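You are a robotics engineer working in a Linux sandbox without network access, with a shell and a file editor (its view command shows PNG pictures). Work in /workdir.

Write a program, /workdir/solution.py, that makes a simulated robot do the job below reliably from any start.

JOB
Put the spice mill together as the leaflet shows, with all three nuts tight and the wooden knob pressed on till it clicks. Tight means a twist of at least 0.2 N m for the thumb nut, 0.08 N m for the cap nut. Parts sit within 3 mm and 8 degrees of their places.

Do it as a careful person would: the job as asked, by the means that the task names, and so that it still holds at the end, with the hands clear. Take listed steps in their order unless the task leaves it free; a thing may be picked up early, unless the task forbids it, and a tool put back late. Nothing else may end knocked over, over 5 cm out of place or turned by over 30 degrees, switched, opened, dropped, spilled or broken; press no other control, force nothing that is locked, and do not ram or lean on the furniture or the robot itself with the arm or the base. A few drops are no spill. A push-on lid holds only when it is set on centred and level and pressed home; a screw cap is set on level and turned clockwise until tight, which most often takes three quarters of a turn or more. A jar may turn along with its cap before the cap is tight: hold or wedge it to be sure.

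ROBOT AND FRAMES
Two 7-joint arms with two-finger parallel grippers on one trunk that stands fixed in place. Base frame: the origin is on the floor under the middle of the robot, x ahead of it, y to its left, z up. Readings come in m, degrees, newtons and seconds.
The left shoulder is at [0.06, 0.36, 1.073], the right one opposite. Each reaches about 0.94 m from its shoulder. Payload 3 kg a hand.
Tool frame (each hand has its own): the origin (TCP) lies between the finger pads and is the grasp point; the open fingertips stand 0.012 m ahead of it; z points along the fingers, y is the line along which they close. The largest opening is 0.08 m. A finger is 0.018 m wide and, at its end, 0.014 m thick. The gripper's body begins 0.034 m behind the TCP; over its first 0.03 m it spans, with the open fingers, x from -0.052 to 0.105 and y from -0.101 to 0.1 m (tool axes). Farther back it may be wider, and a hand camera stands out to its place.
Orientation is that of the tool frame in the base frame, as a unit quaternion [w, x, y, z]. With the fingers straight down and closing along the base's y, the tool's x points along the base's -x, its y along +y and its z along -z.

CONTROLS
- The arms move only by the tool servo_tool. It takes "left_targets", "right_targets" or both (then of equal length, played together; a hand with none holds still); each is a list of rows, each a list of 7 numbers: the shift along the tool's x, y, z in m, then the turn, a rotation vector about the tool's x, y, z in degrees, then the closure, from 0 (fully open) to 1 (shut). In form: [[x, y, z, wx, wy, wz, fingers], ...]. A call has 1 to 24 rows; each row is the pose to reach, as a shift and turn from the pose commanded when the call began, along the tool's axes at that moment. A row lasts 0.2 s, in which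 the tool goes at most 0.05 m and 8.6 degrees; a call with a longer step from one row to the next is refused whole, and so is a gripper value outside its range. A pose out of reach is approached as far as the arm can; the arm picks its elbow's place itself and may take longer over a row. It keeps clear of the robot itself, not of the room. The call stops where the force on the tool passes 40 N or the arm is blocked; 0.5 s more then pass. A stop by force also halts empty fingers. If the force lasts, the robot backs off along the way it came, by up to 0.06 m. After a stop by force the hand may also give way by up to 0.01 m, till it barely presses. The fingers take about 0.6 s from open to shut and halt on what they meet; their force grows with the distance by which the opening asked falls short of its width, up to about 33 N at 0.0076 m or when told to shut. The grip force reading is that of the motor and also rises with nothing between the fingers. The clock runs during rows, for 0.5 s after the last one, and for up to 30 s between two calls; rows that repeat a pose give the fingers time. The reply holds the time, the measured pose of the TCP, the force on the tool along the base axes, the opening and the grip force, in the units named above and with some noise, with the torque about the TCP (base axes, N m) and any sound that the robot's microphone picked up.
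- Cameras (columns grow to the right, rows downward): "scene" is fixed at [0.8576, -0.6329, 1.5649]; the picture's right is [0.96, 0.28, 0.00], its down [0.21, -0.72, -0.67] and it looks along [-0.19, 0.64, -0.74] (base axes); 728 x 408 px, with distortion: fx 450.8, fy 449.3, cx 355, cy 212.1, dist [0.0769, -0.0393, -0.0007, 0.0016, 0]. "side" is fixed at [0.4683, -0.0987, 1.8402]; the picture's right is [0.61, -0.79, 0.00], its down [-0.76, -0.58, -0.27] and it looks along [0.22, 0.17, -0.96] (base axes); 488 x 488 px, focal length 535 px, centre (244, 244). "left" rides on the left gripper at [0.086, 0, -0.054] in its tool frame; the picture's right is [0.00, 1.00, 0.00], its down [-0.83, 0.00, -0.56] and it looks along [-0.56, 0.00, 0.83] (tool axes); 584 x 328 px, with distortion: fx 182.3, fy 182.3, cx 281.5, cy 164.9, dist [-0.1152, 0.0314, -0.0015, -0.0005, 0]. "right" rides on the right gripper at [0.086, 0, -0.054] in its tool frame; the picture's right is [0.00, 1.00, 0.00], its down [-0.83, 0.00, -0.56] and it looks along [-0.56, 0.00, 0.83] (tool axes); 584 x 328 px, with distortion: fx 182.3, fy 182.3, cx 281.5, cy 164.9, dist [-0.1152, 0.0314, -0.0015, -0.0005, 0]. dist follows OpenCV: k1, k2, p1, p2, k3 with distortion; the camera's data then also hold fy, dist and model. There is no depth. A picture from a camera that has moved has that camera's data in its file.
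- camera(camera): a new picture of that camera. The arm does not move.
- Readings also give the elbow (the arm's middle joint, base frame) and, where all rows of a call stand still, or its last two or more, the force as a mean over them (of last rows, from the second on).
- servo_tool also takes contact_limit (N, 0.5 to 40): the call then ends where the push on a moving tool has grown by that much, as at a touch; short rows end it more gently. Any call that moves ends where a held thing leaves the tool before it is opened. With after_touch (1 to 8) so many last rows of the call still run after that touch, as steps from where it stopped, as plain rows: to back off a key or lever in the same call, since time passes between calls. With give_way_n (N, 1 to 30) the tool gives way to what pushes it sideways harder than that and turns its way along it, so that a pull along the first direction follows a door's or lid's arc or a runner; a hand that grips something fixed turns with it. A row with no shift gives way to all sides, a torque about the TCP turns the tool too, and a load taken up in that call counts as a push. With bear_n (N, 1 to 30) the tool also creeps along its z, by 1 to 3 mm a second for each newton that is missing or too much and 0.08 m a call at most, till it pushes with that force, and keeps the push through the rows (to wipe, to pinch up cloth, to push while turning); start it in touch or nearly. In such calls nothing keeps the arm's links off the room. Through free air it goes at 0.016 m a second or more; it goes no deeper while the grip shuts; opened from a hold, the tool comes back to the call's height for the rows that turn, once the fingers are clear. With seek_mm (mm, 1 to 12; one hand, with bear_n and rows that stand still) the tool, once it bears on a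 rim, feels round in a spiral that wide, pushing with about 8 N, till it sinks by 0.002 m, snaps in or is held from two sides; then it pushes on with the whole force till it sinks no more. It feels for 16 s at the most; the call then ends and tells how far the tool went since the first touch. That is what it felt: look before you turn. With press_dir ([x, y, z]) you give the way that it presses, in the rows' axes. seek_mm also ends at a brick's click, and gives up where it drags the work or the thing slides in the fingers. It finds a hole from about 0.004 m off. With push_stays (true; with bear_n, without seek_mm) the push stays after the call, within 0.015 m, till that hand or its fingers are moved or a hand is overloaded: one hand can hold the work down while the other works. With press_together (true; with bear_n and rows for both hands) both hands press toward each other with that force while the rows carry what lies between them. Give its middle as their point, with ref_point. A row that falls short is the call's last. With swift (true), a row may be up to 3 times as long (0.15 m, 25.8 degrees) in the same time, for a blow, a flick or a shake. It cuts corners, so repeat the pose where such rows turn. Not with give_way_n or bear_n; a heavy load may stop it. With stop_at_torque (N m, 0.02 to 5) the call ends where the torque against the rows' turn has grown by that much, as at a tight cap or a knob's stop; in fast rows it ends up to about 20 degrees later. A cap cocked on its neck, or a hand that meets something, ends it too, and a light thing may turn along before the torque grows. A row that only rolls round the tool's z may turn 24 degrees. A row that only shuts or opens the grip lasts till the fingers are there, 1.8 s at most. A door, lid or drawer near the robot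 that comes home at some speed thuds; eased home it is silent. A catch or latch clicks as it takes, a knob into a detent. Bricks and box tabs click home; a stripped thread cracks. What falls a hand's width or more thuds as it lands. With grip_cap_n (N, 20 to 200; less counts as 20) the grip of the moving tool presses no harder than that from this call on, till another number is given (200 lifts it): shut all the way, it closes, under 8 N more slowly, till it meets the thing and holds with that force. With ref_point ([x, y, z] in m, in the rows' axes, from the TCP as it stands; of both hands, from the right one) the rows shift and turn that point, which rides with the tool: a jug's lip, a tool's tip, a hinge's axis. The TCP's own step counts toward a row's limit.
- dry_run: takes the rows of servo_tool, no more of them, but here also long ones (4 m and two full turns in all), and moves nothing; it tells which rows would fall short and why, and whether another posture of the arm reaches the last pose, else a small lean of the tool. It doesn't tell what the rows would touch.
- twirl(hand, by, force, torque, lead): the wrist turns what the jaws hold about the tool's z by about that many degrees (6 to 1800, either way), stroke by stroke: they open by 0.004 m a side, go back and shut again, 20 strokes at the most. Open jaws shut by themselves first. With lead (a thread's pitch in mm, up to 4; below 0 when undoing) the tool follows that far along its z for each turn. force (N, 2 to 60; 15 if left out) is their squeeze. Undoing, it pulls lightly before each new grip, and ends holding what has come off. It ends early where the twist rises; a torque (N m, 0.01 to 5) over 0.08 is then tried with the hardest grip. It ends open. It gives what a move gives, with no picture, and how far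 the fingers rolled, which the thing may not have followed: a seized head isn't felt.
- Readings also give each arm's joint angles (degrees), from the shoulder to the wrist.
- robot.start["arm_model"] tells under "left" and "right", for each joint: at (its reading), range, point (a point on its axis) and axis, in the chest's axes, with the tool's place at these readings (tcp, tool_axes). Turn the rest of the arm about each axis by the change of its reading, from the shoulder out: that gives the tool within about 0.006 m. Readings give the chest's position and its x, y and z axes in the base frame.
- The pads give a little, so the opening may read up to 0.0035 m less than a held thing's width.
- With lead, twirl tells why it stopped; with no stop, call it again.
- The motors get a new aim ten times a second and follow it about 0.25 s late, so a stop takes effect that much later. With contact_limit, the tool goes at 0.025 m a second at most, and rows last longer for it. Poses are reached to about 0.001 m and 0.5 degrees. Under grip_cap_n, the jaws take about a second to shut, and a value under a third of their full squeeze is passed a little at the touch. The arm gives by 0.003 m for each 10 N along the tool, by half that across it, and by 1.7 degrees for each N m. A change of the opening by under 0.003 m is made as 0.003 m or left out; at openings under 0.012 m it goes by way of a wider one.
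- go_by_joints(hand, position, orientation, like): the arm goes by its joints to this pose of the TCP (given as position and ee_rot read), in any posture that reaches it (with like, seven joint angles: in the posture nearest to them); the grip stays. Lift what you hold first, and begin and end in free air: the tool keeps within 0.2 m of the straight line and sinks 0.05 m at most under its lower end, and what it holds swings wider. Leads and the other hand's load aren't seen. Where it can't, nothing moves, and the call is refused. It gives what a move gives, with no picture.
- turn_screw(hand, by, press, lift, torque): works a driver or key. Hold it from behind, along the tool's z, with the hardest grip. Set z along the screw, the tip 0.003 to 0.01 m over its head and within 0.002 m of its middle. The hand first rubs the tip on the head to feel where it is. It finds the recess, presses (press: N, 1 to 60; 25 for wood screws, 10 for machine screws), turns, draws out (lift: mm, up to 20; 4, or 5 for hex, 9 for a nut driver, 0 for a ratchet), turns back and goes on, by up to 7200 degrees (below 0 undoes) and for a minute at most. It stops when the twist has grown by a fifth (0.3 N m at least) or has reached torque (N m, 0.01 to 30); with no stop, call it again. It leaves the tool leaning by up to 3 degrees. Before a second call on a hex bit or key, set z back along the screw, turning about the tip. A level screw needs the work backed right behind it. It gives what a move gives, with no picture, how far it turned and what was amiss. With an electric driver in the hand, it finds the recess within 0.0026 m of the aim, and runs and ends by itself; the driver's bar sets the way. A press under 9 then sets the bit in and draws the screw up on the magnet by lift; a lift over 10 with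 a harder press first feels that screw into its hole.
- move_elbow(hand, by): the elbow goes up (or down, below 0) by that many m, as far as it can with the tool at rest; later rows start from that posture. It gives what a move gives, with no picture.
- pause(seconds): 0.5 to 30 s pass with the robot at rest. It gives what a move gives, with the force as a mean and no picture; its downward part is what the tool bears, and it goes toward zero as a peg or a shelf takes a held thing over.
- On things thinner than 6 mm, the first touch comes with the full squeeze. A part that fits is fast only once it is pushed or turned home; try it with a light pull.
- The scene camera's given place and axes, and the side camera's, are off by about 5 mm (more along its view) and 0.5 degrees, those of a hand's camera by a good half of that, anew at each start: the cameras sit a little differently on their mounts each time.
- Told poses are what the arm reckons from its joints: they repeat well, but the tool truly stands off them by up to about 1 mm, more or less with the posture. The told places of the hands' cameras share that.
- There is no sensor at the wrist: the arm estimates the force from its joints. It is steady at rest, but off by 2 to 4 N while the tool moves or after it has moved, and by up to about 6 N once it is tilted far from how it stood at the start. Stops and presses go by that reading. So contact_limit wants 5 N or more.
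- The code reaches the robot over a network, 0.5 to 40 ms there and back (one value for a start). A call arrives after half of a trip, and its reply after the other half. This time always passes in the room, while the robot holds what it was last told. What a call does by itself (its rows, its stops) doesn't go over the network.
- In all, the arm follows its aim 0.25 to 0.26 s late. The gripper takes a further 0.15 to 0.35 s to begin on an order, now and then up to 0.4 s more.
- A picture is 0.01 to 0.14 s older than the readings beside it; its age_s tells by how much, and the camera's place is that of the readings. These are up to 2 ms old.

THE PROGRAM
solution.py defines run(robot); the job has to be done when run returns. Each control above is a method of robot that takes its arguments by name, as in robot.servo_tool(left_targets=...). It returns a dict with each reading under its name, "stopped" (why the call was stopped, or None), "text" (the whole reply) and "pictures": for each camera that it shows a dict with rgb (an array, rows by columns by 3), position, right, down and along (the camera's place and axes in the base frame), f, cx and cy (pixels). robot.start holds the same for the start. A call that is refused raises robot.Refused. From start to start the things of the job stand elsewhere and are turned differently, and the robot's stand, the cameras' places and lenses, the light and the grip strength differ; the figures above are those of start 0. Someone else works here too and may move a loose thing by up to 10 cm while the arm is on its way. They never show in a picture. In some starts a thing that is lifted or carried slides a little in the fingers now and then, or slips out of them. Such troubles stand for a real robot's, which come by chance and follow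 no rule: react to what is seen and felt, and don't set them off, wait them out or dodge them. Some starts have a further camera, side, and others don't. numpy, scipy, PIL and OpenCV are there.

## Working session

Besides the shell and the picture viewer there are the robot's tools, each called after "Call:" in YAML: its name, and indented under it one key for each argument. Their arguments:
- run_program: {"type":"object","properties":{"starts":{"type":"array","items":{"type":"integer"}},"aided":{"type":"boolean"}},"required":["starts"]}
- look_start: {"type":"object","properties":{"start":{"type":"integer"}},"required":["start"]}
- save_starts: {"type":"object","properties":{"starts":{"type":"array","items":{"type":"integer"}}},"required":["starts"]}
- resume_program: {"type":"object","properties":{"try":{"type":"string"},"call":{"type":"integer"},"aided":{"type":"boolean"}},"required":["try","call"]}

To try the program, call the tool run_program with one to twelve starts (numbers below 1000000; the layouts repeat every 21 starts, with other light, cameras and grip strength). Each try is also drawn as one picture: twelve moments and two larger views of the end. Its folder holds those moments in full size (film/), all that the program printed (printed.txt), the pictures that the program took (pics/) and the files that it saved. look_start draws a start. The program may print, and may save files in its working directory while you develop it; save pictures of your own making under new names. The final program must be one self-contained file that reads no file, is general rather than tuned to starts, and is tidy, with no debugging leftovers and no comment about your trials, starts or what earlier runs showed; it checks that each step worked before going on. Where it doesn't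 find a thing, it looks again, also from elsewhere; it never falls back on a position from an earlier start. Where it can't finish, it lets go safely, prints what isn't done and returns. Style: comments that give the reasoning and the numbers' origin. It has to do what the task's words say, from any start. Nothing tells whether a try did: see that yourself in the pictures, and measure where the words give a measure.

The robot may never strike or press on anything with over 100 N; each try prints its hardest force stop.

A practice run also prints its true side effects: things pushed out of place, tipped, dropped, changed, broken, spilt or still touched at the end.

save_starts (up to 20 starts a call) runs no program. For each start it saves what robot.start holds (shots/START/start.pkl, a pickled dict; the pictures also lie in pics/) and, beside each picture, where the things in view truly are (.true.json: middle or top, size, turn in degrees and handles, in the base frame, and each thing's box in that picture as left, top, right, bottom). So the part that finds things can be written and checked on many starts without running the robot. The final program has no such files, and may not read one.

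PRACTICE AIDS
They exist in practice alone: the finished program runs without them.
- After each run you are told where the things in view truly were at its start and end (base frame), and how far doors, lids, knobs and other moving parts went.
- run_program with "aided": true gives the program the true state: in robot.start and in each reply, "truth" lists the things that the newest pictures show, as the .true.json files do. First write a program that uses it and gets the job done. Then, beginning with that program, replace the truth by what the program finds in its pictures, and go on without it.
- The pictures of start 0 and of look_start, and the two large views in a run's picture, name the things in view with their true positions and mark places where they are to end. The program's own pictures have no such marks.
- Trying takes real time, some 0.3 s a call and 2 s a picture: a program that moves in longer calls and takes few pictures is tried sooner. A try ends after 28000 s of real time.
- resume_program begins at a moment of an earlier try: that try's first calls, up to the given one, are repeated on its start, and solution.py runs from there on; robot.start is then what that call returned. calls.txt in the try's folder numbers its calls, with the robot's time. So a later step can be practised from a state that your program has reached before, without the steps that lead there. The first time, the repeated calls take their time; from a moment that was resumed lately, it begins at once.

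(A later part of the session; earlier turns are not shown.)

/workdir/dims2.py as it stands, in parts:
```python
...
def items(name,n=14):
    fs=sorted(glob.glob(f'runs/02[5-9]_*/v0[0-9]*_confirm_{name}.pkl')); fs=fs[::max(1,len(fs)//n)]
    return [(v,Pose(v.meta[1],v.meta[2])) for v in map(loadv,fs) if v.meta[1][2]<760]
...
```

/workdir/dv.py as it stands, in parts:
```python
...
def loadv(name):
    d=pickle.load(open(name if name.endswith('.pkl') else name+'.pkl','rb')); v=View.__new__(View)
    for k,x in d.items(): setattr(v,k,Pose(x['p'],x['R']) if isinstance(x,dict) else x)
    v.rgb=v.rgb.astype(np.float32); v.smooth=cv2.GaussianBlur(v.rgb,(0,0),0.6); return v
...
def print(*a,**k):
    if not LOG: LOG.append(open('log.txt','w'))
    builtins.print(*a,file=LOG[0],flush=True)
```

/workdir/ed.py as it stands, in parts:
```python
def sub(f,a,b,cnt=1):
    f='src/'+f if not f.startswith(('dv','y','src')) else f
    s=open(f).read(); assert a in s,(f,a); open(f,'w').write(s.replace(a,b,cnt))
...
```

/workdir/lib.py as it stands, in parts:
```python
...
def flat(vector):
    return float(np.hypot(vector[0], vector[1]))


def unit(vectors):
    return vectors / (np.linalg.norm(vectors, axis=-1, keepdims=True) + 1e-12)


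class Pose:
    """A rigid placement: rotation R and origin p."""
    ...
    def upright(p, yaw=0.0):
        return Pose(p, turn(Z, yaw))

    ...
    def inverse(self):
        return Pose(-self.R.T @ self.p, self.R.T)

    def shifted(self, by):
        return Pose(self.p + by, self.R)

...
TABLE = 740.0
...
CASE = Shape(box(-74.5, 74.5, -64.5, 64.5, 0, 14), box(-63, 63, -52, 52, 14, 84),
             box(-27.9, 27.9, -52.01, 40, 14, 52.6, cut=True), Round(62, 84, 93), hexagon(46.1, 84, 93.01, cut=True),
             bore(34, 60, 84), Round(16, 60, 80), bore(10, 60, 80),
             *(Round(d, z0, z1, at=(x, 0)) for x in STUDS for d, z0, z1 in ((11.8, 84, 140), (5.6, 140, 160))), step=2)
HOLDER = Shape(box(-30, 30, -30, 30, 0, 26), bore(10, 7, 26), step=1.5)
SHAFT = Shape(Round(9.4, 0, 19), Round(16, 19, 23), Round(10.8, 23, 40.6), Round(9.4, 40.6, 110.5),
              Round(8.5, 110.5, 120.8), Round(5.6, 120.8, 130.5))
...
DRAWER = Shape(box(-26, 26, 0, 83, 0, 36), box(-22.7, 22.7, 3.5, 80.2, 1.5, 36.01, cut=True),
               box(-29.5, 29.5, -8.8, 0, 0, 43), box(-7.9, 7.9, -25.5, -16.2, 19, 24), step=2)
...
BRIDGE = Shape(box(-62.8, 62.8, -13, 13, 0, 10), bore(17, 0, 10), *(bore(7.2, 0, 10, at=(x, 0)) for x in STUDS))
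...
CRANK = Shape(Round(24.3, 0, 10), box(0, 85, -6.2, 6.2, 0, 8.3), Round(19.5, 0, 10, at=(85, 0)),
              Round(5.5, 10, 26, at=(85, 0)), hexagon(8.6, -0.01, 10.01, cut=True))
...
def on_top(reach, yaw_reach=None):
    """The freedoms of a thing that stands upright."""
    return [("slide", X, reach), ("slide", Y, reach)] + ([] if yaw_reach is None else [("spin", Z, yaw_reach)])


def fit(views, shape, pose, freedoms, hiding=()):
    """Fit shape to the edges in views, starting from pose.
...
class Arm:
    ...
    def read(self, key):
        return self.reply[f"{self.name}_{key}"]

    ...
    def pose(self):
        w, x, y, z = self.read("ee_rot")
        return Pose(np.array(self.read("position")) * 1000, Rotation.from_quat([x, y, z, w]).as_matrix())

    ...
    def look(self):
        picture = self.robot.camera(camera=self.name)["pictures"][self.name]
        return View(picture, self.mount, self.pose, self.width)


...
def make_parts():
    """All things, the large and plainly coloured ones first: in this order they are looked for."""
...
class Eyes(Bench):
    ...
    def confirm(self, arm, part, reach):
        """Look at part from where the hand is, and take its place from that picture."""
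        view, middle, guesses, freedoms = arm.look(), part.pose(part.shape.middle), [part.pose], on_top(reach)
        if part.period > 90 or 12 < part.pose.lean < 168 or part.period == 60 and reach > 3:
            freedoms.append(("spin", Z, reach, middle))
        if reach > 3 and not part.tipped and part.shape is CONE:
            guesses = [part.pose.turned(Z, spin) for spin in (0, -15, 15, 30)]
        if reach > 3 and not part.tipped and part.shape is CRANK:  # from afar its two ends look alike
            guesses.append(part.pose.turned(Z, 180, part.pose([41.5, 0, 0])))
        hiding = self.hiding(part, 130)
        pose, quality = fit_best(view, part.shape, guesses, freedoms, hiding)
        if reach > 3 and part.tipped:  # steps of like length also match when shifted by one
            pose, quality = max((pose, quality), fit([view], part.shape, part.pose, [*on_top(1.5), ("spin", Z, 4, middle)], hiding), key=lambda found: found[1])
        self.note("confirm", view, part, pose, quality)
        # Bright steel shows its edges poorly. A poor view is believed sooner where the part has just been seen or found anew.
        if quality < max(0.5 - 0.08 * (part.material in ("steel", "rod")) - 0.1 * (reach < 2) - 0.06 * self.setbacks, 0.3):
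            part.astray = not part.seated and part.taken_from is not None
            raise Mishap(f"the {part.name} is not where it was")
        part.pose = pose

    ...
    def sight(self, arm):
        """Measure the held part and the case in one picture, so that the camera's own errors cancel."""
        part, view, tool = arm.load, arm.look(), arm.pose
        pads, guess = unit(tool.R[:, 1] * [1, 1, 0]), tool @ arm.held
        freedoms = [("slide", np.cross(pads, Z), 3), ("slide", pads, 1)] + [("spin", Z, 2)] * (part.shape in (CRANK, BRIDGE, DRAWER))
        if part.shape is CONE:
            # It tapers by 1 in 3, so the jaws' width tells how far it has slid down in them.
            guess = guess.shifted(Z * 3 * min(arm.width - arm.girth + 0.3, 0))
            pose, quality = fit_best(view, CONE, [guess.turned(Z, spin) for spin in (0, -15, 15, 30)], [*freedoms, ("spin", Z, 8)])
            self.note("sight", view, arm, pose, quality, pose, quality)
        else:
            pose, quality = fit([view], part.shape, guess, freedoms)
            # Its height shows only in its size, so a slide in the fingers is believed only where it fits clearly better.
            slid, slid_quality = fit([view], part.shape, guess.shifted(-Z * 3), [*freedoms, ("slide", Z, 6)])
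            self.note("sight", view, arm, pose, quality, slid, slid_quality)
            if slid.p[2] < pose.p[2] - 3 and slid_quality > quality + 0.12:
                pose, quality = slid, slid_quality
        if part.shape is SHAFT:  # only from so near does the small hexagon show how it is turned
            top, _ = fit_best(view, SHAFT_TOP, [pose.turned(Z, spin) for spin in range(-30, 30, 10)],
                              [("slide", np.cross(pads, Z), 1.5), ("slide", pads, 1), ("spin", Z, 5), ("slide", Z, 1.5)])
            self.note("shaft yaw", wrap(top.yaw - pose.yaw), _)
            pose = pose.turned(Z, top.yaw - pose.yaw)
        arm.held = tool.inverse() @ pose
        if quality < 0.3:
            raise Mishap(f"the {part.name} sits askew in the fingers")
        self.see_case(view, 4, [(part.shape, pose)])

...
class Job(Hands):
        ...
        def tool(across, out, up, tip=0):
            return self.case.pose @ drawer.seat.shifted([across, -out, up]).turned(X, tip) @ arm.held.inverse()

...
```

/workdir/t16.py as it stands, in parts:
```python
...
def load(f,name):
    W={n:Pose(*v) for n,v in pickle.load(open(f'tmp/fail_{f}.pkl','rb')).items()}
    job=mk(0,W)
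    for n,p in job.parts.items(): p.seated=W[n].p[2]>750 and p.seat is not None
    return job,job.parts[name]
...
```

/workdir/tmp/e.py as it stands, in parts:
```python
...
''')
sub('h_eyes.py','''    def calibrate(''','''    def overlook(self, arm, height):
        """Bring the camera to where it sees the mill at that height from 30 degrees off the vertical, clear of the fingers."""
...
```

```bash
cd /workdir && cat src/c_view.py src/e_plan.py
```

```text
def grown(mask, pixels):
    return cv2.dilate(mask, cv2.getStructuringElement(cv2.MORPH_ELLIPSE, (2 * pixels + 1,) * 2))


class View:
    """One picture with its camera. mount corrects the told place of the camera; tool and width say where the hand was."""

    def __init__(self, picture, mount=None, tool=None, width=0.0):
        self.rgb = np.asarray(picture["rgb"], np.float32)
        left, _, right = np.linalg.svd(np.c_[picture["right"], picture["down"], picture["along"]])
        self.told = Pose(np.asarray(picture["position"]) * 1000, left @ right)
        self.camera = self.told @ (mount or Pose())
        self.focal = np.array([picture["f"], picture.get("fy", picture["f"])], float)
        self.centre = np.array([picture["cx"], picture["cy"]], float)
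        self.dist = np.array(picture.get("dist", np.zeros(5)), float)
        self.tool, self.width = tool, width
        self.smooth = cv2.GaussianBlur(self.rgb, (0, 0), 0.6)

    def project(self, points, camera=None):
        local = (camera or self.camera).inverse()(points)
        x, y = (local[..., i] / np.maximum(local[..., 2], 1.0) for i in (0, 1))
        k1, k2, p1, p2, k3 = self.dist
        r2 = np.minimum(x * x + y * y, 6.0)  # the lens polynomial holds only within the picture
        scale = 1 + r2 * (k1 + r2 * (k2 + r2 * k3))
        bent = np.stack([x * scale + 2 * p1 * x * y + p2 * (r2 + 2 * x * x),
                         y * scale + 2 * p2 * x * y + p1 * (r2 + 2 * y * y)], -1)
        return bent * self.focal + self.centre

    def shows(self, points, hiding=(), border=4):
        """Which points lie in the picture, clear of the hand and of the (shape, pose) pairs in hiding."""
        pixel = self.project(points)
        ok = (pixel > border).all(-1) & (pixel < np.array(self.rgb.shape[1::-1]) - 1 - border).all(-1)
        if self.tool is not None:
            hiding = [*hiding, *((shape, self.tool @ pose) for shape, pose in hand_pieces(self.width))]
        for shape, pose in hiding:
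            local = pose.inverse()
            ok[ok] = ~shape.blocks(local(points[ok]), local(self.camera.p), margin=1.0)
        return ok

    def worth(self, points):
        """Near and steep views tell most about things on the table; 1 is straight down from 300 mm."""
        rays = self.camera.p - points
        return (300 * rays[..., 2] / (rays ** 2).sum(-1)) ** 2

    def silhouette(self, shape, pose):
        mask = np.zeros(self.rgb.shape[:2], np.uint8)
        for corners in shape.corners:
            pixels = np.clip(self.project(pose(corners)), -3000, 3000)
            cv2.fillConvexPoly(mask, cv2.convexHull(np.rint(pixels * 8).astype(np.int32)), 1, shift=3)
        return mask

    def uncovered(self, hiding):
        """1 where the picture shows neither the hand nor one of the (shape, pose) pairs in hiding."""
        hand = [(shape, self.tool @ pose) for shape, pose in hand_pieces(self.width)]
        return 1 - np.float32(grown(np.max([self.silhouette(*thing) for thing in (*hand, *hiding)], axis=0), 1))

    @cached_property
    def tones(self):
        """Each pixel's hue, saturation and brightness against the table, which is the brightest large surface."""
        least = self.smooth.min(2)
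        low, high = np.percentile(least, (70, 95))
        white = np.median(self.smooth[(least >= low) & (least <= high)], axis=0)
        rgb = np.float32(self.smooth * white.mean() / white)
        hsv = cv2.cvtColor(rgb, cv2.COLOR_RGB2HSV)
        # Closing wipes out dark parts, up to 45 pixels wide, and keeps the arms' broad shadows.
        table = cv2.morphologyEx(cv2.medianBlur(np.uint8(np.clip(rgb.min(2), 0, 255)), 9), cv2.MORPH_CLOSE, np.ones((45, 45), np.uint8))
        return hsv[..., 0], hsv[..., 1], rgb.mean(2) / (cv2.blur(np.float32(table), (15, 15)) + 1)

    def colours(self, pixels):
        return np.stack([map_coordinates(self.smooth[..., c], [pixels[..., 1], pixels[..., 0]], order=1, mode="nearest")
                         for c in range(3)], -1)


class Trace:
    """The edges of a shape as one view should show them, with the picture's contrast across each."""

    STEP = 0.5  # pixels between samples across an edge

    def __init__(self, view, shape, pose, span, hiding=()):
        points, tangents = shape.edges(pose.inverse()(view.camera.p))
        seen = view.shows(pose(points), hiding)
        points, tangents = points[seen], tangents[seen]
        pixels = view.project(pose(points))
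        along = view.project(pose(points + tangents)) - pixels
        # An edge that points at the camera has no direction in the picture.
        broad = np.linalg.norm(along, axis=1) * np.linalg.norm(pose(points) - view.camera.p, axis=1) > 0.25 * view.focal[0]
        self.view, self.points, self.pixels, along = view, points[broad], pixels[broad], unit(along[broad])
        self.normals = np.c_[-along[:, 1], along[:, 0]]
        self.offsets = np.arange(-span, span + 0.01, self.STEP)
        across = np.arange(-span - 0.5, span + 0.51, self.STEP)[:, None] * self.normals[:, None]
        colour = sum(view.colours((self.pixels + side * along)[:, None] + across) for side in (-0.9, 0, 0.9)) / 3
        # Contrast counts relative to brightness, so that edges in the shade weigh as much as lit ones.
        level = colour.mean((1, 2))[:, None] + 40
        self.contrast = np.linalg.norm(colour[:, 2:] - colour[:, :-2], axis=2) / level

    def shift(self, pose, camera=None):
        """How many pixels each edge moves across itself when the shape takes another pose."""
        return ((self.view.project(pose(self.points), camera) - self.pixels) * self.normals).sum(1)

    def support(self, shifts):
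        """The summed edge evidence, at most 1 a point, for each row of shifts."""
        index = np.rint((shifts - self.offsets[0]) / self.STEP).astype(int)
        inside = (index >= 0) & (index < len(self.offsets))
        evidence = self.contrast / (self.contrast + 0.12)
        return (evidence[np.arange(len(self.points)), np.clip(index, 0, len(self.offsets) - 1)] * inside).sum(-1)

    def peaks(self, spread):
        """The offset of the likeliest real edge for each point, and a weight that is 0 where there is none."""
        c, rows = self.contrast, np.arange(len(self.points))
        is_peak = (c[:, 1:-1] >= c[:, :-2]) & (c[:, 1:-1] > c[:, 2:])
        merit = is_peak * c[:, 1:-1] * np.exp(-0.5 * (self.offsets[1:-1] / spread) ** 2)
        best = merit.argmax(1) + 1
        before, top, after = c[rows, best - 1], c[rows, best], c[rows, best + 1]
        found = self.offsets[best] + self.STEP * 0.5 * (before - after) / np.minimum(before - 2 * top + after, -1e-9)
        weight = (merit.max(1) > 0) * np.clip((top - 0.03) / 0.15, 0, 1)
        return np.where(weight > 0, found, 0.0), weight


def displaced(pose, freedoms, amounts):
    """pose moved by amounts along freedoms: ("slide", direction, reach) or ("spin", axis, reach, centre)."""
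    moved = pose
    for (kind, axis, _, *centre), amount in zip(freedoms, amounts):
        moved = moved.shifted(axis * amount) if kind == "slide" else moved.turned(axis, amount, *centre)
    return moved


def on_top(reach, yaw_reach=None):
    """The freedoms of a thing that stands upright."""
    return [("slide", X, reach), ("slide", Y, reach)] + ([] if yaw_reach is None else [("spin", Z, yaw_reach)])


def fit(views, shape, pose, freedoms, hiding=()):
    """Fit shape to the edges in views, starting from pose.

    Each freedom is first searched on a grid as far as its reach, then all are refined together.
    Returns the pose and the share of the expected edges that were found within a pixel of it.
    """
    def linear(traces):
        return [np.stack([t.shift(displaced(pose, freedoms, 0.1 * e)) / 0.1 for e in np.eye(len(freedoms))], 1) for t in traces]

    def trace(span):
        return [t for t in (Trace(v, shape, pose, span, hiding) for v in views) if len(t.points) > 5]

    reach = np.array([f[2] for f in freedoms], float)
    traces = trace(3)
    if traces and reach.any():
        rates = np.max([np.percentile(abs(j), 90, axis=0) for j in linear(traces)], axis=0)
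        traces = trace(min(30, int(np.linalg.norm(rates * reach)) + 2))
        # One grid step moves the edges by about a pixel.
        axes = [np.linspace(-r, r, 2 * min(int(np.ceil(r * rate)), 10) + 1) for r, rate in zip(reach, rates)]
        grid = np.array(list(itertools.product(*axes)))
        score = sum(np.concatenate([t.support(part @ j.T) for part in np.array_split(grid, len(grid) // 500 + 1)])
                    for t, j in zip(traces, linear(traces)))
        pose = displaced(pose, freedoms, grid[np.argmax(score)])
    quality = 0.0
    for spread in (1.5, 1.0, 0.8):
        traces = trace(3)
        if not traces:
            return pose, 0.0
        slopes = np.vstack(linear(traces))
        found, weight = (np.concatenate(c) for c in zip(*(t.peaks(spread) for t in traces)))
        amounts = np.zeros(len(freedoms))
        for _ in range(6):
            w = weight / (1 + ((found - slopes @ amounts) / (0.5 * spread)) ** 2)
            amounts = np.linalg.solve((slopes.T * w) @ slopes + 0.05 * np.eye(len(freedoms)), (slopes.T * w) @ found)
        pose = displaced(pose, freedoms, amounts)
        quality = float(((abs(found - slopes @ amounts) < 1.0) * np.minimum(1, 3 * weight)).mean())
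    return pose, quality


def fit_best(view, shape, guesses, freedoms, hiding=()):
    """The best of the fits from several guesses. Faint edges, such as a hexagon's, are matched only from close by."""
    return max((fit([view], shape, guess, freedoms, hiding) for guess in guesses), key=lambda found: found[1])


def fit_mount(views, mount, shape, pose, spreads):
    """Where a hand's camera truly sits, from views of one standing shape; edges are sought within each of spreads in turn.

    Returns the mount (the true camera in the told camera's axes), the shape's pose and the share of edges found.
    """
    for view in views:
        view.camera = view.told @ mount

    def moved(amounts):
        step = Pose(amounts[:3], Rotation.from_rotvec(amounts[3:6], degrees=True).as_matrix())
        return mount @ step, displaced(pose, on_top(0, 0), amounts[6:])

    for spread in spreads:
        traces = [Trace(view, shape, pose, int(2 * spread) + 2) for view in views]
        traces = [trace for trace in traces if len(trace.points) > 5]
        found, weight = (np.concatenate(c) for c in zip(*(t.peaks(spread) for t in traces)))

        def misses(amounts):
            camera, place = moved(amounts)
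            return weight * (np.concatenate([t.shift(place, t.view.told @ camera) for t in traces]) - found)

        best = least_squares(misses, np.zeros(9), loss="cauchy", f_scale=0.5 * spread)
        mount, pose = moved(best.x)
        for view in views:
            view.camera = view.told @ mount
    return mount, pose, float(((abs(best.fun) < 1) * np.minimum(1, 3 * weight)).mean())


class Hold:
    """A way to hold a part: the tool's pose in the part's axes, the part's width there, and the turns
    about the part's own axis at which the same hold can be taken. cost ranks it among the others."""

    def __init__(self, tool, width, turns, cost):
        self.tool, self.width, self.turns, self.cost = tool, width, turns, cost


ALL_ROUND = range(0, 360, 10)


def pinches(width, point, tilts, turns=ALL_ROUND, toward=0, cost=0.0):
    """Holds with upright pads and the TCP at point. The first tilt is the best."""
    return [Hold(Pose(point, pointing(toward, tilt)), width, turns, cost + abs(tilt - tilts[0]) / 15) for tilt in tilts]


class Part:
    """One thing on the table. period is the turn after which it looks the same (10 stands for round) and seat
    its place in the case's axes. Counted from that place upward, it begins to go over the shaft or a stud
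    at entry, can last catch on something at ledge, and is let go at short. girths tell where it can be pinched
    when it has fallen over: a point, the line of the pinch (None: across its axis) and the width there."""

    def __init__(self, name, shape, material, period, seat=None, entry=0, ledge=0, short=0, holds=(), girths=()):
        self.name, self.shape, self.material, self.period = name, shape, material, period
        self.seat = None if seat is None else Pose(seat)
        self.entry, self.ledge, self.short = entry, ledge, short
        self.holds, self.spare_holds, self.girths = holds, (), girths
        self.reversible = shape in (RING, BRIDGE, SPACER)  # the same either way up
        self.pose, self.taken_from, self.turned = None, None, 0.0
        self.seated, self.astray = False, False  # astray: it may have fallen over

    @property
    def tipped(self):
        return self.pose.lean > 12

    @cached_property
    def rests(self):
        return [rest for rest in rests(self.shape, self.period) if rest.lean < 170 or not self.reversible]

    @cached_property
    def props(self):
        """How a long part may come to lie on its neighbours: with one end raised, or level on something as high as the holder."""
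        sloping = [self.rests[0].turned(Y, slope) for slope in (-22, -14, -7, 7, 14, 22)]
        props = [pose.shifted(-Z * pose(self.shape.points)[:, 2].min()) for pose in sloping] + [self.rests[0].shifted(Z * 25)]
        return props if self.shape in (SHAFT, BRIDGE, CRANK) else []


def make_parts():
    """All things, the large and plainly coloured ones first: in this order they are looked for."""
    # At a tilt of 35 degrees the hand's camera looks straight down, past the held part onto its seat.
    # A tilted fingertip's lowest corner lies 15 mm under the TCP; the heights keep it 1.5 mm or more over the table
    # and over what lies round the seat. Cone and ring go 80 mm down the shaft, which passes the palm at 42 degrees.
    tilts, along_bar = (35, 45, 25, 15), (10, 0, 20, 30, 40, -10, -20)
    # The hopper is wider than the jaws, so they take its wall, which leans by 21 degrees, at the rim.
    rim = [Hold(Pose([-38.5, 0, 38.9], turn(Y, -21) @ pointing(side, 38)), 4.0, ALL_ROUND, 0) for side in (-90, 90)]
    bar = [hold for x in (-28, 0, 28) for hold in pinches(26, (x, 0, 16.7), along_bar, (0, 180))]
    # The crank's hub turns in the fingers until it lies flat on them, at 30 degrees to its arm.
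    hub = pinches(23.4, (0, 0, 16.7), along_bar, (-30, 30, 150, 210)) + pinches(25.5, (0, 0, 16.7), along_bar, (0, 180), cost=3)

    def girths(level, width, height):
        return [((0, 0, level), None, width), ((0, 0, height / 2), Z, height)]

    def thumb_nut(name, stud):
        return Part(name, NUT, "brass", 10, (stud, 0, 150), 10, 10, 6, pinches(26.8, (0, 0, 19), (*tilts, 0)), girths(10, 26.8, 15))

    parts = [Part("case", CASE, "dark wood", 360), Part("leaflet", LEAFLET, None, 360),
             Part("hopper", HOPPER, "brass", 10, (0, 0, 97), 95, 8, 0, rim, [((0, 0, 5), None, 60)]),
             Part("holder", HOLDER, "pale wood", 90),
             Part("shaft", SHAFT, "rod", 10, (0, 0, 60.5), 20, 20, 0, pinches(9.4, (0, 0, 100), tilts),
                  [((0, 0, level), None, 9.4) for level in (98, 62, 8)]),
             Part("drawer", DRAWER, "pale wood", 360, (0, -52, 14), 0, 0, 0, pinches(59, (0, -4.5, 30), (45, 35), [0], 90),
                  [((0, 41, 14), X, 52), ((0, 12, 24), X, 52), ((0, 81.5, 30), Y, 3.5)]),
             Part("bridge", BRIDGE, "iron", 180, (0, 0, 140), 52, 20, 0, bar),
             Part("crank", CRANK, "red", 360, (0, 0, 172), 20, 9, 0, hub, [((85, 0, 22), X, 5.5)]),
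             Part("spacer", SPACER, "blue", 10, (0, 0, 160), 32, 11, 0, pinches(27.8, (0, 0, 17), tilts), girths(6, 27.8, 12)),
             Part("ring", RING, "steel", 60, (0, 0, 84), 108, 9, 0, pinches(44.6, (0, -6, 26), (42, 50), range(0, 360, 60), 90), girths(10.6, 48, 21.3)),
             Part("bush", BUSH, "bronze", 10, (0, 0, 140), 52, 10, 0, pinches(23.4, (0, 0, 26.5), tilts), [*girths(15, 23.4, 20), ((0, 0, 4), None, 15.5)]),
             thumb_nut("thumb nut", STUDS[0]), thumb_nut("second thumb nut", STUDS[1]),
             # The crank's far end gives by 10 mm under a light push, so the knob goes below its seat.
             Part("knob", KNOB, "pale wood", 10, (85, 0, 182), 16, 5, -5, pinches(25.8, (0, 0, 33), tilts), girths(26, 25.8, 34)),
             Part("cap nut", CAP, "iron", 10, (0, 0, 182), 10, 10, 6, pinches(26.2, (0, 0, 19), (*tilts, 0)), girths(8, 26.2, 21)),
             # Held low on its taper, the cone is let go on the shaft's hexagon and slides the rest of the way.
             Part("cone", CONE, "steel", 60, (0, 0, 84), 108, 17, 6, pinches(25.5, (-6, 0, 21), (42, 50), range(0, 360, 5)), girths(9, 26, 24))]
    parts = {part.name: part for part in parts}
    parts["crank"].spare_holds = [hold for toward in range(0, 360, 30) for hold in pinches(5.9, (85, 0, 27), (35, 45), [0], toward)]
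    parts["drawer"].spare_holds = [hold for toward in (90, 270) for y in (25, 70) for hold in pinches(52, (0, y, 31), (20, 0, 40), [0], toward)]
    return parts


def fallen_holds(part, pose):
    """The holds on a part that has fallen over and lies at pose. The pad's middle is at a girth or, near the table, its lowest corner."""
    holds, axis, walls = [], pose.R[:, 2], pose(part.shape.walls)
    for point, line, width in part.girths if pose.lean > 12 else ():
        if line is not None:
            lines = [pose.R @ line] * int(abs(pose.R[2] @ line) < 0.4)
        else:
            lines = [np.cross(Z, axis)] if flat(axis) > 0.5 else [heading(angle) for angle in range(0, 180, 15)]
        # Beyond these tilts the camera or the housing opposite it meets the table.
        for across, side, tilt in itertools.product(lines, (-90, 90), (-30, -15, 0, 20, 35, 50)):
            R, corner = pointing(bearing(across) + side, tilt), np.array([-9 * np.sign(tilt), 0, 12])
            inward = np.array([0, 0, 4]) - corner
            on_pad = corner + inward * min(1, (pose(point)[2] - TABLE - 1.5) / (R @ inward)[2])
            tool = Pose(pose(point) - R @ on_pad, R)
            # The pads must not overlap a shoulder that is wider than the girth.
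            x, y, z = abs(tool.inverse()(walls) - Z * 1.5).T
            if not ((x < 9) & (z < 10.5) & (y > width / 2 + 2) & (y < opening_for(width) / 2)).any():
                holds.append(Hold(pose.inverse() @ tool, width, [0], 0))
    return holds


def on_edge(point, R):
    """The tool's pose with axes R that has the lowest edge of the tilted fingertips at point."""
    return Pose(point - R @ [-9, 0, 12], R)


def hand_boxes(opening):
    """The hand as boxes (lowest and highest corner) in the tool's axes; the fingertips come first."""
    half = opening / 2
    fingers = [((-x, half, z0), (x, half + y, z1)) for x, y, z0, z1 in
               ((9, 14, -9, 12), (9.5, 17.5, -14, -9), (10, 21.5, -19, -14), (11, 26, -36, -19))]
    boxes = [box for low, high in fingers for box in ((low, high), ((low[0], -high[1], low[2]), (high[0], -low[1], high[2])))]
    return np.array(boxes + [((-17, -101, -70), (17, 101, -34)), ((-32, -103, -110), (32, 103, -70)),  # palm
                             ((-53, -35, -95), (-17, 35, -44)),  # the housing opposite the camera
                             ((17, -16, -80), (80, 16, -65)), ((78, -14, -80), (106, 14, -46)),  # camera
                             ((-50, -50, -260), (50, 50, -110))], float)  # wrist


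def hand_points(tool, opening):
    """Points at most 5 mm apart in as much of the hand as is low enough to meet a part on the table."""
    grids = [np.meshgrid(*(np.linspace(a, b, int((b - a) / 5) + 2) for a, b in zip(*box))) for box in hand_boxes(opening)]
    points = tool(np.vstack([np.stack(grid, -1).reshape(-1, 3) for grid in grids]))
    return points[points[:, 2] < TABLE + 50]


def gap(pose, boxes, cloud, within=25.0):
    """The least distance, up to within, between boxes that stand at pose and the points of cloud."""
    points = pose.inverse()(cloud)
    points = points[((points > boxes[:, 0].min(0) - within) & (points < boxes[:, 1].max(0) + within)).all(1)]
    for low, high in boxes if len(points) else ():
        outside = np.maximum(np.maximum(low - points, points - high), 0)
        within = min(within, float(np.sqrt(np.einsum("ij,ij->i", outside, outside).min())))
    return within


def wrist_of(arm, tool):
    back = arm.shoulder - tool.p
    return tool.p - tool.R[:, 2] * 207 + 88 * unit(back - tool.R[:, 2] * (back @ tool.R[:, 2]))


def wrist_gap(arm, tool, cloud):
    """The wrist's joints fill a ball of 75 mm, and the forearm joins them from the side, up to 125 mm from its middle."""
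    wrist = wrist_of(arm, tool)
    side = 70 * unit(np.cross(wrist - arm.shoulder, Z))
    return min(float(np.linalg.norm(cloud - middle, axis=1).min(initial=500.0)) - radius
               for middle, radius in ((wrist, 75), (wrist + side, 55), (wrist - side, 55)))


def headroom(tool, boxes):
    """How far the lowest corner of boxes, which stand at tool, is over the table."""
    return tool(np.stack([np.where(corner, boxes[:, 1], boxes[:, 0]) for corner in itertools.product((0, 1), repeat=3)]))[..., 2].min() - TABLE


def room(arm, tool, opening, cloud, way=Z):
    """The least gap between the hand and the points of cloud or the table, as it comes to tool from along way."""
    boxes = hand_boxes(opening)
    cloud = cloud[np.hypot(*(cloud - tool.p)[:, :2].T) < 330]
    gaps = [gap(tool.shifted(way * lift), boxes, cloud, 10) for lift in (0, 8, 20, 40, 70, 110)]
    # The fingertips are meant to come within 1.5 mm of the table.
    tips = np.inf if headroom(tool, boxes[:8]) > 0.5 else 0
    return min(tips, headroom(tool, boxes[8:]), wrist_gap(arm, tool, cloud), *gaps)


def wrist_bend(arm, tool):
    """Roughly the sixth joint's angle with the elbow up, from the upper arm's 327 mm and the forearm's 393 mm."""
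    out = heading(bearing(tool.p - arm.shoulder))
    wrist = wrist_of(arm, tool) - arm.shoulder
    span = np.linalg.norm(wrist)
    inner = np.arccos(np.clip((393 ** 2 + span ** 2 - 327 ** 2) / (2 * 393 * span), -1, 1))
    return 78 + np.degrees(np.arcsin(wrist[2] / span) - inner - np.arctan2(tool.R[:, 2] @ out, -tool.R[2, 2]))


def strain(arm, tool):
    """How ill a pose suits the arm; infinite where it is out of reach, near the wrist's dead zone or too far from upright."""
    length = max(stretch(arm.shoulder, tool.shifted(Z * lift)) for lift in (0, 60))
    twist = (arm.winding(tool) - bearing(tool.p - arm.shoulder)) * arm.side
    if length > 714 or not -35 < twist < 290 or tool.lean < 118 or abs(tool.R[2, 1]) > 0.5:
        return np.inf
    # The sixth joint ends at -33 degrees. At 0 the wrist is straight, and may flip over and wind up to its stops;
    # fingers that point down, or to the arm's own side, keep it bent.
    bend = wrist_bend(arm, tool)
    aside = np.degrees(np.arcsin(tool.R[:, 2] @ heading(bearing(tool.p - arm.shoulder) + 90 * arm.side)))
    risk = max(18 - max(bend, aside), 0) / 8 + max(-18 - bend, 0) / 6
    return max(length - 690, 0) / 10 + abs(twist - 15) / 60 + risk + arm.stalls * (2 * risk + 2)


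def effort(arm, tool, opening, cloud, way=Z, wanted=7.0):
    """The cost of bringing the hand to tool: its strain, and each millimetre of room that is lacking."""
    cost = strain(arm, tool)
    if cost < np.inf:
        free = room(arm, tool, opening, cloud, way)
        cost += max(wanted - free, 0) if free > 1.2 else np.inf
    return cost


class Plan:
    """One move of a part: the arm, the tool's pose in the part's axes, the jaws' width and where the part goes."""

    def __init__(self, cost, arm, grip, width, goal):
        self.cost, self.arm, self.grip, self.width, self.goal = cost, arm, grip, width, goal


def opening_for(width):
    return min(80.0, width + 16)


def approach(pose, tool):
    """The way back from a grip on a part at pose. Fingers come straight down to what stands, and along their own line to what has fallen."""
    return -tool.R[:, 2] if pose.lean > 12 else Z


def grips(arms, part, pose, cloud, holds):
    """The holds that can be taken on part at pose, as {(arm, hold): {turn: cost}}."""
    def cost(arm, hold, angle):
        tool, opening = pose @ Pose.upright((0, 0, 0), angle) @ hold.tool, opening_for(hold.width)
        way = approach(pose, tool)
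        total = effort(arm, tool, opening, cloud, way)
        if way is not Z and total < np.inf:
            own = pose(part.shape.walls)
            if room(arm, tool, opening, own, way) < 1.2 or effort(arm, tool.shifted(way * 48), opening, np.vstack([cloud, own])) == np.inf:
                return np.inf
        return total

    holds = [hold for hold in holds if gap(hold.tool, hand_boxes(0)[8:], part.shape.walls) > 3]
    found = {(arm, hold): {angle: cost(arm, hold, angle) for angle in hold.turns} for arm in arms for hold in holds}
    found = {key: {angle: cost for angle, cost in costs.items() if cost < np.inf} for key, costs in found.items()}
    return {key: costs for key, costs in found.items() if costs}


def plans(part, takes, goal, cloud, way=Z):
    """The moves that bring part from one of the grips in takes to goal, or to a pose that looks like it; best first."""
    found = []
    for (arm, hold), costs in takes.items():
        placing = {}
        for (angle, cost), spin in itertools.product(costs.items(), range(0, 360, part.period)):
            total = (angle + spin) % 360
            if total not in placing:
                placing[total] = effort(arm, goal @ Pose.upright((0, 0, 0), total) @ hold.tool, hold.width + 5, cloud, way, 5.0)
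            if placing[total] < np.inf:
                found.append((cost + placing[total] + hold.cost, arm, hold, angle, spin))
    found.sort(key=lambda option: option[0])
    return [Plan(cost, arm, Pose.upright((0, 0, 0), angle) @ hold.tool, hold.width, goal.turned(Z, spin))
            for cost, arm, hold, angle, spin in found[:200]]
```

```bash
cd /workdir && cp -r src src_040 && cat > e_.py <<'EOF'
from ed import *
sub('h_eyes.py','''        """Look at part from where the hand is, and take its place from that picture."""
        view, middle, guesses, freedoms = arm.look(), part.pose(part.shape.middle), [part.pose], on_top(reach)
        if part.period > 90 or''','''        """Look at part from where the hand is, and take its place from that picture."""
        holder = self.parts["holder"]
        if part.shape is SHAFT and not part.tipped and holder.pose is not None and flat(part.pose.p - holder.pose.p) < 10:
            # Seen from its end, the bright shaft has many edges that are alike; its holder shows better where it stands.
            self.confirm(arm, holder, reach)
            part.pose = Pose(holder.pose([0, 0, 7]), part.pose.R)
            return
        view, middle, guesses, freedoms = arm.look(), part.pose(part.shape.middle), [part.pose], on_top(reach)
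        if part.period >= 90 or''')
sub('h_eyes.py','''        freedoms = [("slide", np.cross(pads, Z), 3), ("slide", pads, 1)] + [("spin", Z, 2)] * (part.shape in (CRANK, BRIDGE, DRAWER))
''','''        along = 1 if part.shape is SHAFT and part.taken_from.lean < 12 else 3
        freedoms = [("slide", np.cross(pads, Z), along), ("slide", pads, 1)] + [("spin", Z, 2)] * (part.shape in (CRANK, BRIDGE, DRAWER))
''')
EOF
python3 e_.py && ./mk.sh && cat dv.py | head -80
cat > t37.py <<'EOF'
import sys,glob,time,re
exec(open('lib.py').read()); exec(open('dv.py').read().split('import builtins')[0])
for d in sorted(glob.glob('runs/039*')+glob.glob('runs/04*')):
    T={k:Pose(a,b) for k,(a,b,c) in pickle.load(open(d+'/v001_truth.pkl','rb')).items()}
    H=T.get('holder') or Pose(T['shaft'].p-Z*7,T['shaft'].R); H=Pose([*H.p[:2],TABLE],H.R); out=[]
    fs=sorted(glob.glob(d+'/v*_sight_shaft.pkl'))[0]
    f=[f for f in sorted(glob.glob(d+'/v*_confirm_shaft.pkl')) if f<fs][-1]
    v=loadv(f); S=Pose(v.meta[1],v.meta[2])
    p,q=fit([v],HOLDER,H.shifted([1,1,0]),on_top(4,4),[(SHAFT,S)])
    held=v.tool.inverse()@Pose(p([0,0,7]),S.R); held=held.shifted(-Y*held.p[1])
    w=loadv(fs); g=w.tool@held; pads=unit(w.tool.R[:,1]*[1,1,0]); fw=np.cross(pads,Z); old=Pose(w.meta[1],w.meta[2])
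    for r in (0.01,1,3):
        a,qa=fit([w],SHAFT,g,[("slide",fw,r),("slide",pads,1)]); out.append(f"r{r} {(a.p-g.p)@fw:4.1f} {(a.p-g.p)@pads:4.1f} q{qa:.2f}")
    ins=[l for l in open(d+'/log.txt') if 'insert' in l and 'shaft' in l]
    print(d[5:],' | '.join(out),f"old {(old.p-g.p)@fw:4.1f} {(old.p-g.p)@pads:4.1f}",len(ins))
EOF
python3 t37.py
```

```text
# ---------- dev harness ----------
import json, pickle, time, traceback
NAMES={'mill case':('case',(0,0,0)),'spice drawer':('drawer',(0,-28,0)),'mill shaft':('shaft',(0,0,0)),'cone burr':('cone',(0,0,0)),'ring burr':('ring',(0,0,0)),
 'brass hopper':('hopper',(0,0,0)),'iron bridge':('bridge',(0,0,0)),'bronze bush':('bush',(0,0,0)),'spacer ring':('spacer',(0,0,0)),'crank arm':('crank',(-42,0,0)),
 'thumb nut':('thumb nut',(0,0,0)),'cap nut':('cap nut',(0,0,0)),'wooden knob':('knob',(0,0,0)),'shaft holder':('holder',(0,0,0)),'mill leaflet':('leaflet',(0,0,0))}
ORDER=['drawer','shaft','cone','ring','hopper','bridge','bush','thumb nut','second thumb nut','spacer','crank','cap nut','knob']
def truth(*rs):
    T={}; seen=set()
    for r in rs:
      for t in r.get('truth') or []:
        k=(t['name'],tuple(t['centre']))
        if t['name'] in NAMES and k not in seen:
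            seen.add(k); n,off=NAMES[t['name']]
            P=Pose.upright([t['centre'][0]*1000,t['centre'][1]*1000,t['foot_top_z'][0]*1000],t['yaw'])@Pose(off); P.tilt=t['tilt']; P.top=t['foot_top_z'][1]*1000; P.raw=t
            T['second '+n if n in T and n=='thumb nut' else n]=P
    return T
def show(P): return f"{P.p.round(1)} yaw {P.yaw:.1f} lean {P.lean:.1f}"
def keep(v,name):
    pickle.dump({k:(dict(p=x.p,R=x.R) if isinstance(x,Pose) else x) for k,x in v.__dict__.items() if k not in('smooth','cache','tones')}|{'rgb':v.rgb.astype(np.uint8)},open(name+'.pkl','wb'))
def loadv(name):
    d=pickle.load(open(name if name.endswith('.pkl') else name+'.pkl','rb')); v=View.__new__(View)
    for k,x in d.items(): setattr(v,k,Pose(x['p'],x['R']) if isinstance(x,dict) else x)
    v.rgb=v.rgb.astype(np.float32); v.smooth=cv2.GaussianBlur(v.rgb,(0,0),0.6); return v
def overlay(v,items,name,s=3):
    im=cv2.resize(v.rgb.astype(np.uint8),None,fx=s,fy=s,interpolation=cv2.INTER_CUBIC)
    for sh,pose in items:
        t=Trace(v,sh,pose,3,[i for i in items if i[0] is not sh])
        if len(t.points)==0: continue
        f,w=t.peaks(1.0)
        for (a,b),k in zip((t.pixels+0.5)*s-0.5,w*(abs(f)<1)): cv2.circle(im,(int(round(a)),int(round(b))),1,(0,255,0) if k>0.2 else (255,0,255),-1)
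    cv2.imwrite(name+'.png',im[...,::-1])
Arm.squeeze=property(lambda a:a.read("grasp_force")); Arm.force=property(lambda a:np.array(a.reply.get(f"{a.name}_mean force",a.read("wrist_force"))))
def state(a):
    r=a.reply; stop=(r['stopped'] or '').split(':',1)[-1][:50]
    extra={k:v for k,v in r.items() if not k.startswith(('left_','right_','chest','stop')) and k not in('t','text','pictures','truth','arm_model') and 'allow a turn' not in k}
    return f"t={r['t']:.0f} p={a.pose.p.round(1)} F={a.force.round(1)} Mz={a.read('moment')[2]:.2f} w={a.width:.1f} g={a.squeeze} {stop} {extra or ''}"
COUNT=[0]; TRUE={}
def err(job,p,pose):
    G=min((TRUE[k] for k in TRUE if k.endswith(p.name.replace('second ',''))),key=lambda G:flat(G.p-pose.p),default=None)
    return '' if G is None else f"[err {flat(G.p-pose.p):.1f} {wrap(pose.yaw-G.yaw,p.period) if p.period>10 else 0:.0f}d tilt {G.tilt}]"
def err2(p,pose):
    c=pose((p.shape.low+p.shape.high)/2); G=min((TRUE[k] for k in TRUE if k.endswith(p.name.replace('second ',''))),key=lambda G:flat(G.p-c),default=None)
    return '' if G is None else f"[err {(c-np.array(G.raw['centre'])*1000).round(1)} tilt {G.tilt}]"
def note(self,what,*x):
    COUNT[0]+=1; n=COUNT[0]
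    if what=='plan':
        p,q=x; print(f"plan {p.name} at {show(p.pose)}:",q and f"{q.arm.name} cost {q.cost:.1f} tilt {180-(p.pose@q.grip).lean:.0f}->{180-(q.goal@q.grip).lean:.0f} wind {q.arm.winding(p.pose@q.grip):.0f}->{q.arm.winding(q.goal@q.grip):.0f} goal {show(q.goal)} t={max(a.reply['t'] for a in self.arms):.0f}")
    elif what=='confirm':
        v,p,pose,q=x; print(f"  #{n} confirm {p.name} moved {(pose.p-p.pose.p)[:2].round(1)} {wrap(pose.yaw-p.pose.yaw):.1f} lean {pose.lean:.0f} q {q:.2f}"); v.meta=(p.name,pose.p,pose.R,p.pose.p,p.pose.R); keep(v,f"v{n:03d}_confirm_{p.name}")
    elif what=='sight':
        v,a,pose,q,slid,sq=x; p0=a.pose@a.held; print(f"  #{n} sight {a.load.name} moved {(pose.p-p0.p).round(1)} {wrap(pose.yaw-p0.yaw):.1f} q {q:.2f} | slid {(slid.p-p0.p).round(1)} q {sq:.2f} w={a.width:.1f}")
        v.meta=(a.load.name,p0.p,p0.R,self.case.pose.p,self.case.pose.R); keep(v,f"v{n:03d}_sight_{a.load.name}")
    elif what=='mount':
        a,case,q=x; print('mount',a.name,a.mount.p.round(2),Rotation.from_matrix(a.mount.R).as_rotvec(degrees=True).round(2),show(case),round(q,2))
    elif what=='survey':
        for i,v in enumerate(x[0]): keep(v,f"v{n:03d}_sv{i}")
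        TRUE.clear(); TRUE.update(alltruth(self.robot,'left','scene','side')); print(f"#{n} survey t={max(a.reply['t'] for a in self.arms):.0f} cpu={time.process_time():.0f}",{k:(*P.p.round().astype(int).tolist(),P.tilt) for k,P in TRUE.items() if P.tilt>5 and k!='leaflet'})
        pickle.dump({k:(P.p,P.R,P.raw) for k,P in TRUE.items()},open(f"v{n:03d}_truth.pkl",'wb'))
    elif what=='found':
        p,m,pose=x; print(f"  found {p.name} {m:.2f}",pose and show(pose)+err(self,p,pose))
    elif what=='examined':
        p,m,pose,V=x; TRUE.update(alltruth(self.robot,self.working[0].name)); print(f"  #{n} examined {p.name} {m:.2f}",pose and show(pose)+err2(p,pose))
        for i,v in enumerate(V): v.meta=(p.name,*((pose.p,pose.R) if pose else ())); keep(v,f"v{n:03d}_ex{i}")
    elif what=='inspect':
        v,p,pose,high,q=x; print(f"  #{n} inspect {p.name} high {high:.1f} lean {pose.lean:.0f} q {q:.2f}"); v.meta=(p.name,pose.p,pose.R); keep(v,f"v{n:03d}_inspect_{p.name}")
    elif what=='mishap':
        print('MISHAP',repr(x[0]),[state(a) for a in self.working]); 
        if not isinstance(x[0],(Mishap,self.robot.Refused)): print(traceback.format_exc())
        for a in self.working:
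            keep(a.look(),f"v{n:03d}_mishap_{a.name}")
            if a.load: tell(self,a.load.name,cams=(a.name,'scene','side'))
    elif what=='done':
        print('DONE',x[0][0],f"t={max(a.reply['t'] for a in self.arms):.0f}")
        if AIDED[0]: tell(self,x[0][2].name if len(x[0])>2 else 'case',*(('shaft','cone') if 'crank' in x[0][0] and 'turn' in x[0][0] else ()),cams=('scene',))
        hook(self,x[0])
    else:
        print(' ',what,*[state(i) if isinstance(i,Arm) else i.name if isinstance(i,Part) else show(i) if isinstance(i,Pose) else np.round(i,2) if isinstance(i,(float,np.ndarray)) else i for i in x])
Bench.note=note; AIDED=[False]
def hook(job,step): pass
039_start129 r0.01 -0.4  0.2 q0.71 | r1 -0.4  0.2 q0.71 | r3 -0.4  0.2 q0.71 old -0.7 -0.0 1
039_start130 r0.01 -1.2  1.2 q0.70 | r1 -1.3  1.2 q0.68 | r3 -1.3  1.2 q0.68 old -0.5 -0.0 1
039_start131 r0.01  0.0  0.9 q0.61 | r1  1.5  0.7 q0.69 | r3  1.5  0.6 q0.71 old  0.9 -0.0 1
039_start132 r0.01  1.0  0.6 q0.67 | r1  1.1  0.6 q0.67 | r3  1.1  0.6 q0.67 old  1.8  0.0 1
039_start133 r0.01  1.1  0.4 q0.66 | r1  1.1  0.4 q0.65 | r3  1.3  0.9 q0.70 old  1.6 -0.0 1
039_start137 r0.01 -0.1 -0.0 q0.87 | r1 -0.1 -0.0 q0.87 | r3 -0.1 -0.0 q0.87 old -0.6  0.0 1
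039_start138 r0.01 -0.6  0.3 q0.63 | r1 -0.6  0.3 q0.64 | r3 -0.6  0.3 q0.64 old -0.6 -0.0 1
039_start139 r0.01  0.4  0.2 q0.73 | r1  0.4  0.2 q0.72 | r3  0.4  0.2 q0.72 old -2.7  0.0 1
039_start142 r0.01  0.3 -0.2 q0.73 | r1  0.3 -0.2 q0.73 | r3  0.3 -0.2 q0.73 old  0.0 -0.0 1
039_start144 r0.01  0.1  0.8 q0.73 | r1  0.1  0.8 q0.73 | r3  0.1  0.8 q0.73 old  0.2 -0.0 1
039_start145 r0.01 -0.6  0.2 q0.69 | r1 -0.6  0.3 q0.68 | r3 -0.6  0.3 q0.68 old -0.4  0.0 1
039_start146 r0.01 -0.6  0.2 q0.63 | r1 -0.7  0.4 q0.63 | r3 -0.7  0.4 q0.63 old -1.1  0.0 1
040_start129 r0.01 -0.2  0.7 q0.82 | r1 -0.2  0.7 q0.82 | r3 -0.2  0.7 q0.82 old -4.2  0.0 29
040_start138 r0.01  1.3  1.3 q0.52 | r1  1.3  1.3 q0.52 | r3  1.3  1.3 q0.52 old  0.2 -0.0 1
040_start145 r0.01 -1.0  0.8 q0.64 | r1 -1.0  0.8 q0.64 | r3 -1.0  0.8 q0.64 old -0.9 -0.0 1
040_start147 r0.01 -0.7 -0.0 q0.76 | r1 -0.8 -0.0 q0.74 | r3 -0.8 -0.0 q0.74 old -0.2 -0.0 1
040_start148 r0.01  0.2 -0.2 q0.83 | r1  0.2 -0.2 q0.83 | r3  0.2 -0.2 q0.83 old -0.1  0.0 1
040_start149 r0.01 -0.2  0.6 q0.57 | r1 -0.2  0.6 q0.57 | r3 -0.2  0.6 q0.57 old  0.0  0.0 1
040_start150 r0.01 -0.9  0.7 q0.72 | r1 -0.9  0.6 q0.71 | r3 -0.9  0.6 q0.71 old -0.2 -0.0 1
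040_start151 r0.01  0.1  0.0 q0.82 | r1  0.1  0.0 q0.82 | r3  0.1  0.0 q0.82 old  0.4  0.0 1
040_start152 r0.01  0.1  0.5 q0.62 | r1  0.1  0.5 q0.62 | r3  0.1  0.5 q0.62 old  1.0  0.0 1
040_start153 r0.01  0.1  0.2 q0.80 | r1  0.1  0.2 q0.80 | r3  0.1  0.2 q0.80 old  1.0  0.0 1
040_start154 r0.01  1.4  0.9 q0.78 | r1  1.5  0.9 q0.78 | r3  1.5  0.9 q0.78 old  1.7 -0.0 1
040_start155 r0.01 -1.2  0.3 q0.66 | r1 -1.2  0.6 q0.67 | r3 -1.2  0.5 q0.64 old -1.9  0.0 1
```

```bash
cd /workdir && grep -n "inspect\|MISHAP" runs/040_start129/log.txt | cut -c1-150 | head -30; cat > t38.py <<'EOF'
import sys,glob,time,re,collections
exec(open('lib.py').read()); exec(open('dv.py').read().split('import builtins')[0])
P=make_parts()
d='runs/040_start129'
cs=sorted(glob.glob(d+'/v*_sight_shaft.pkl')); m=loadv(cs[0]).meta; C=Pose(m[3],m[4])
for f in sorted(glob.glob(d+'/v*_inspect_shaft.pkl')):
    v=loadv(f); C,_=fit([v],CASE,C,on_top(3,2)); part=P['shaft']; rest=Pose.upright(C(part.seat.p),0); side=unit(np.cross(Z,rest.p-v.camera.p)); o=[]
    for extra in ([],[("slide",side,1.5)]):
        p,q=fit([v],part.shape,rest,[("slide",Z,3),*extra],[(CASE,C)]); p2,q2=fit([v],part.shape,rest.shifted(Z*6),[("slide",Z,14),*extra],[(CASE,C)])
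        o.append((round(q,2),round(q2,2),(p.p-rest.p).round(1)))
    print(f,o)
EOF
python3 t38.py; grep -h "inspect \(crank\|knob\)" runs/039*/log.txt runs/040*/log.txt | awk '{print $3,$NF}' | sort | tr '\n' ' '
```

```text
76:  #72 inspect shaft high 3.4 lean 0 q 0.26
77:MISHAP Mishap('the shaft is not down on its place') ['t=326 p=[618.6  65.7 918.4] F=[-2.2  0.5 -1.3] Mz=0.02 w=15.1 g=0.1  ']
96:  #91 inspect shaft high 2.5 lean 0 q 0.51
97:MISHAP Mishap('not found: shaft') ['t=380 p=[623.3  35.4 919.7] F=[-1.8  0.1 -0.8] Mz=0.09 w=80.1 g=0.2  ']
125:  #119 inspect shaft high 3.4 lean 0 q 0.34
126:MISHAP Mishap('not found: shaft') ['t=467 p=[617.5  66.1 917.8] F=[-0.5  1.6 -1.4] Mz=-0.07 w=80.1 g=0.1  ']
145:  #138 inspect shaft high 2.9 lean 0 q 0.52
162:MISHAP Mishap('the cone was lost, or the arm fell short') ['t=569 p=[735.7  73.9 853.3] F=[-0.3  0.4 -1.8] Mz=0.09 w=0.0 g=24.4  the force on the 
168:  #158 inspect cone high -0.2 lean 0 q 0.54
194:  #183 inspect cone high 0.8 lean 0 q 0.61
203:MISHAP Mishap('the left arm was held up on its way, or lost its load') ["t=720 p=[ 653.6  266.9 1001.2] F=[-0.5 -0.5 -0.3] Mz=0.18 w=0.0 g=20.8  t
294:  #279 inspect ring high 11.3 lean 0 q 0.49
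295:MISHAP Mishap('the ring is not down on its place') ['t=1121 p=[624.2  33.3 918. ] F=[-0.2 -0.6 -0.1] Mz=0.18 w=50.7 g=0.2  ']
300:  #284 inspect ring high 0.1 lean 0 q 0.33
317:  #301 inspect ring high 2.0 lean 0 q 0.39
318:MISHAP Mishap('not found: ring') ['t=1220 p=[617.9  65.3 917.5] F=[-1.7 -0.2 -1.4] Mz=0.00 w=79.6 g=0.1  ']
338:  #321 inspect ring high -9.4 lean 0 q 0.65
339:MISHAP Mishap('the ring was not found') ['t=1301 p=[619.3  88.2 918. ] F=[ 0.2 -2.2  2.3] Mz=0.21 w=80.1 g=0.0  ']
357:  #339 inspect ring high -5.8 lean 0 q 0.38
358:MISHAP Mishap('the ring was not found') ['t=1378 p=[619.2  54.1 918.9] F=[ 1.7 -2.6  3.5] Mz=0.17 w=80.1 g=0.0  ']
377:MISHAP Mishap('no hand can get at the ring') ['t=1443 p=[893.9 -67.2 834.5] F=[ 0.  -4.4  3.3] Mz=0.39 w=80.1 g=0.0  ']
396:  #376 inspect ring high 9.2 lean 0 q 0.48
397:MISHAP Mishap('the ring was not found') ['t=1519 p=[618.5  55.2 918.7] F=[-0.2 -1.8  1.8] Mz=0.14 w=80.1 g=0.1  ']
415:  #394 inspect ring high -9.6 lean 0 q 0.68
416:MISHAP Mishap('the ring was not found') ['t=1594 p=[619.2  87.3 917.6] F=[-0.3 -2.6  2.6] Mz=0.25 w=80.1 g=0.1  ']
runs/040_start129/v072_inspect_shaft.pkl [(0.25, 0.27, array([0. , 0. , 3.3])), (0.84, 0.84, array([ 0.1, -1.3,  3.4]))]
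runs/040_start129/v091_inspect_shaft.pkl [(0.51, 0.52, array([0. , 0. , 2.5])), (0.62, 0.62, array([ 0.3, -1. ,  3.1]))]
runs/040_start129/v119_inspect_shaft.pkl [(0.33, 0.39, array([0. , 0. , 3.5])), (0.83, 0.83, array([ 0.1, -1.3,  3.2]))]
runs/040_start129/v138_inspect_shaft.pkl [(0.5, 0.51, array([0. , 0. , 2.5])), (0.59, 0.55, array([ 0.3, -0.9,  3.3]))]
crank 0.78 crank 0.80 crank 0.80 crank 0.81 crank 0.82 crank 0.83 crank 0.83 crank 0.84 crank 0.84 crank 0.84 crank 0.85 crank 0.85 crank 0.85 crank 0.86 crank 0.88 crank 0.88 crank 0.89 crank 0.92 crank 0.92 crank 0.93 crank 0.93 crank 0.95 knob 0.36 knob 0.79 knob 0.80 knob 0.80 knob 0.82 knob 0.83 knob 0.83 knob 0.84 knob 0.84 knob 0.84 knob 0.85 knob 0.85 knob 0.86 knob 0.87 knob 0.87 knob 0.88 knob 0.88 knob 0.88 knob 0.88 knob 0.88 knob 0.89 knob 0.91 
```

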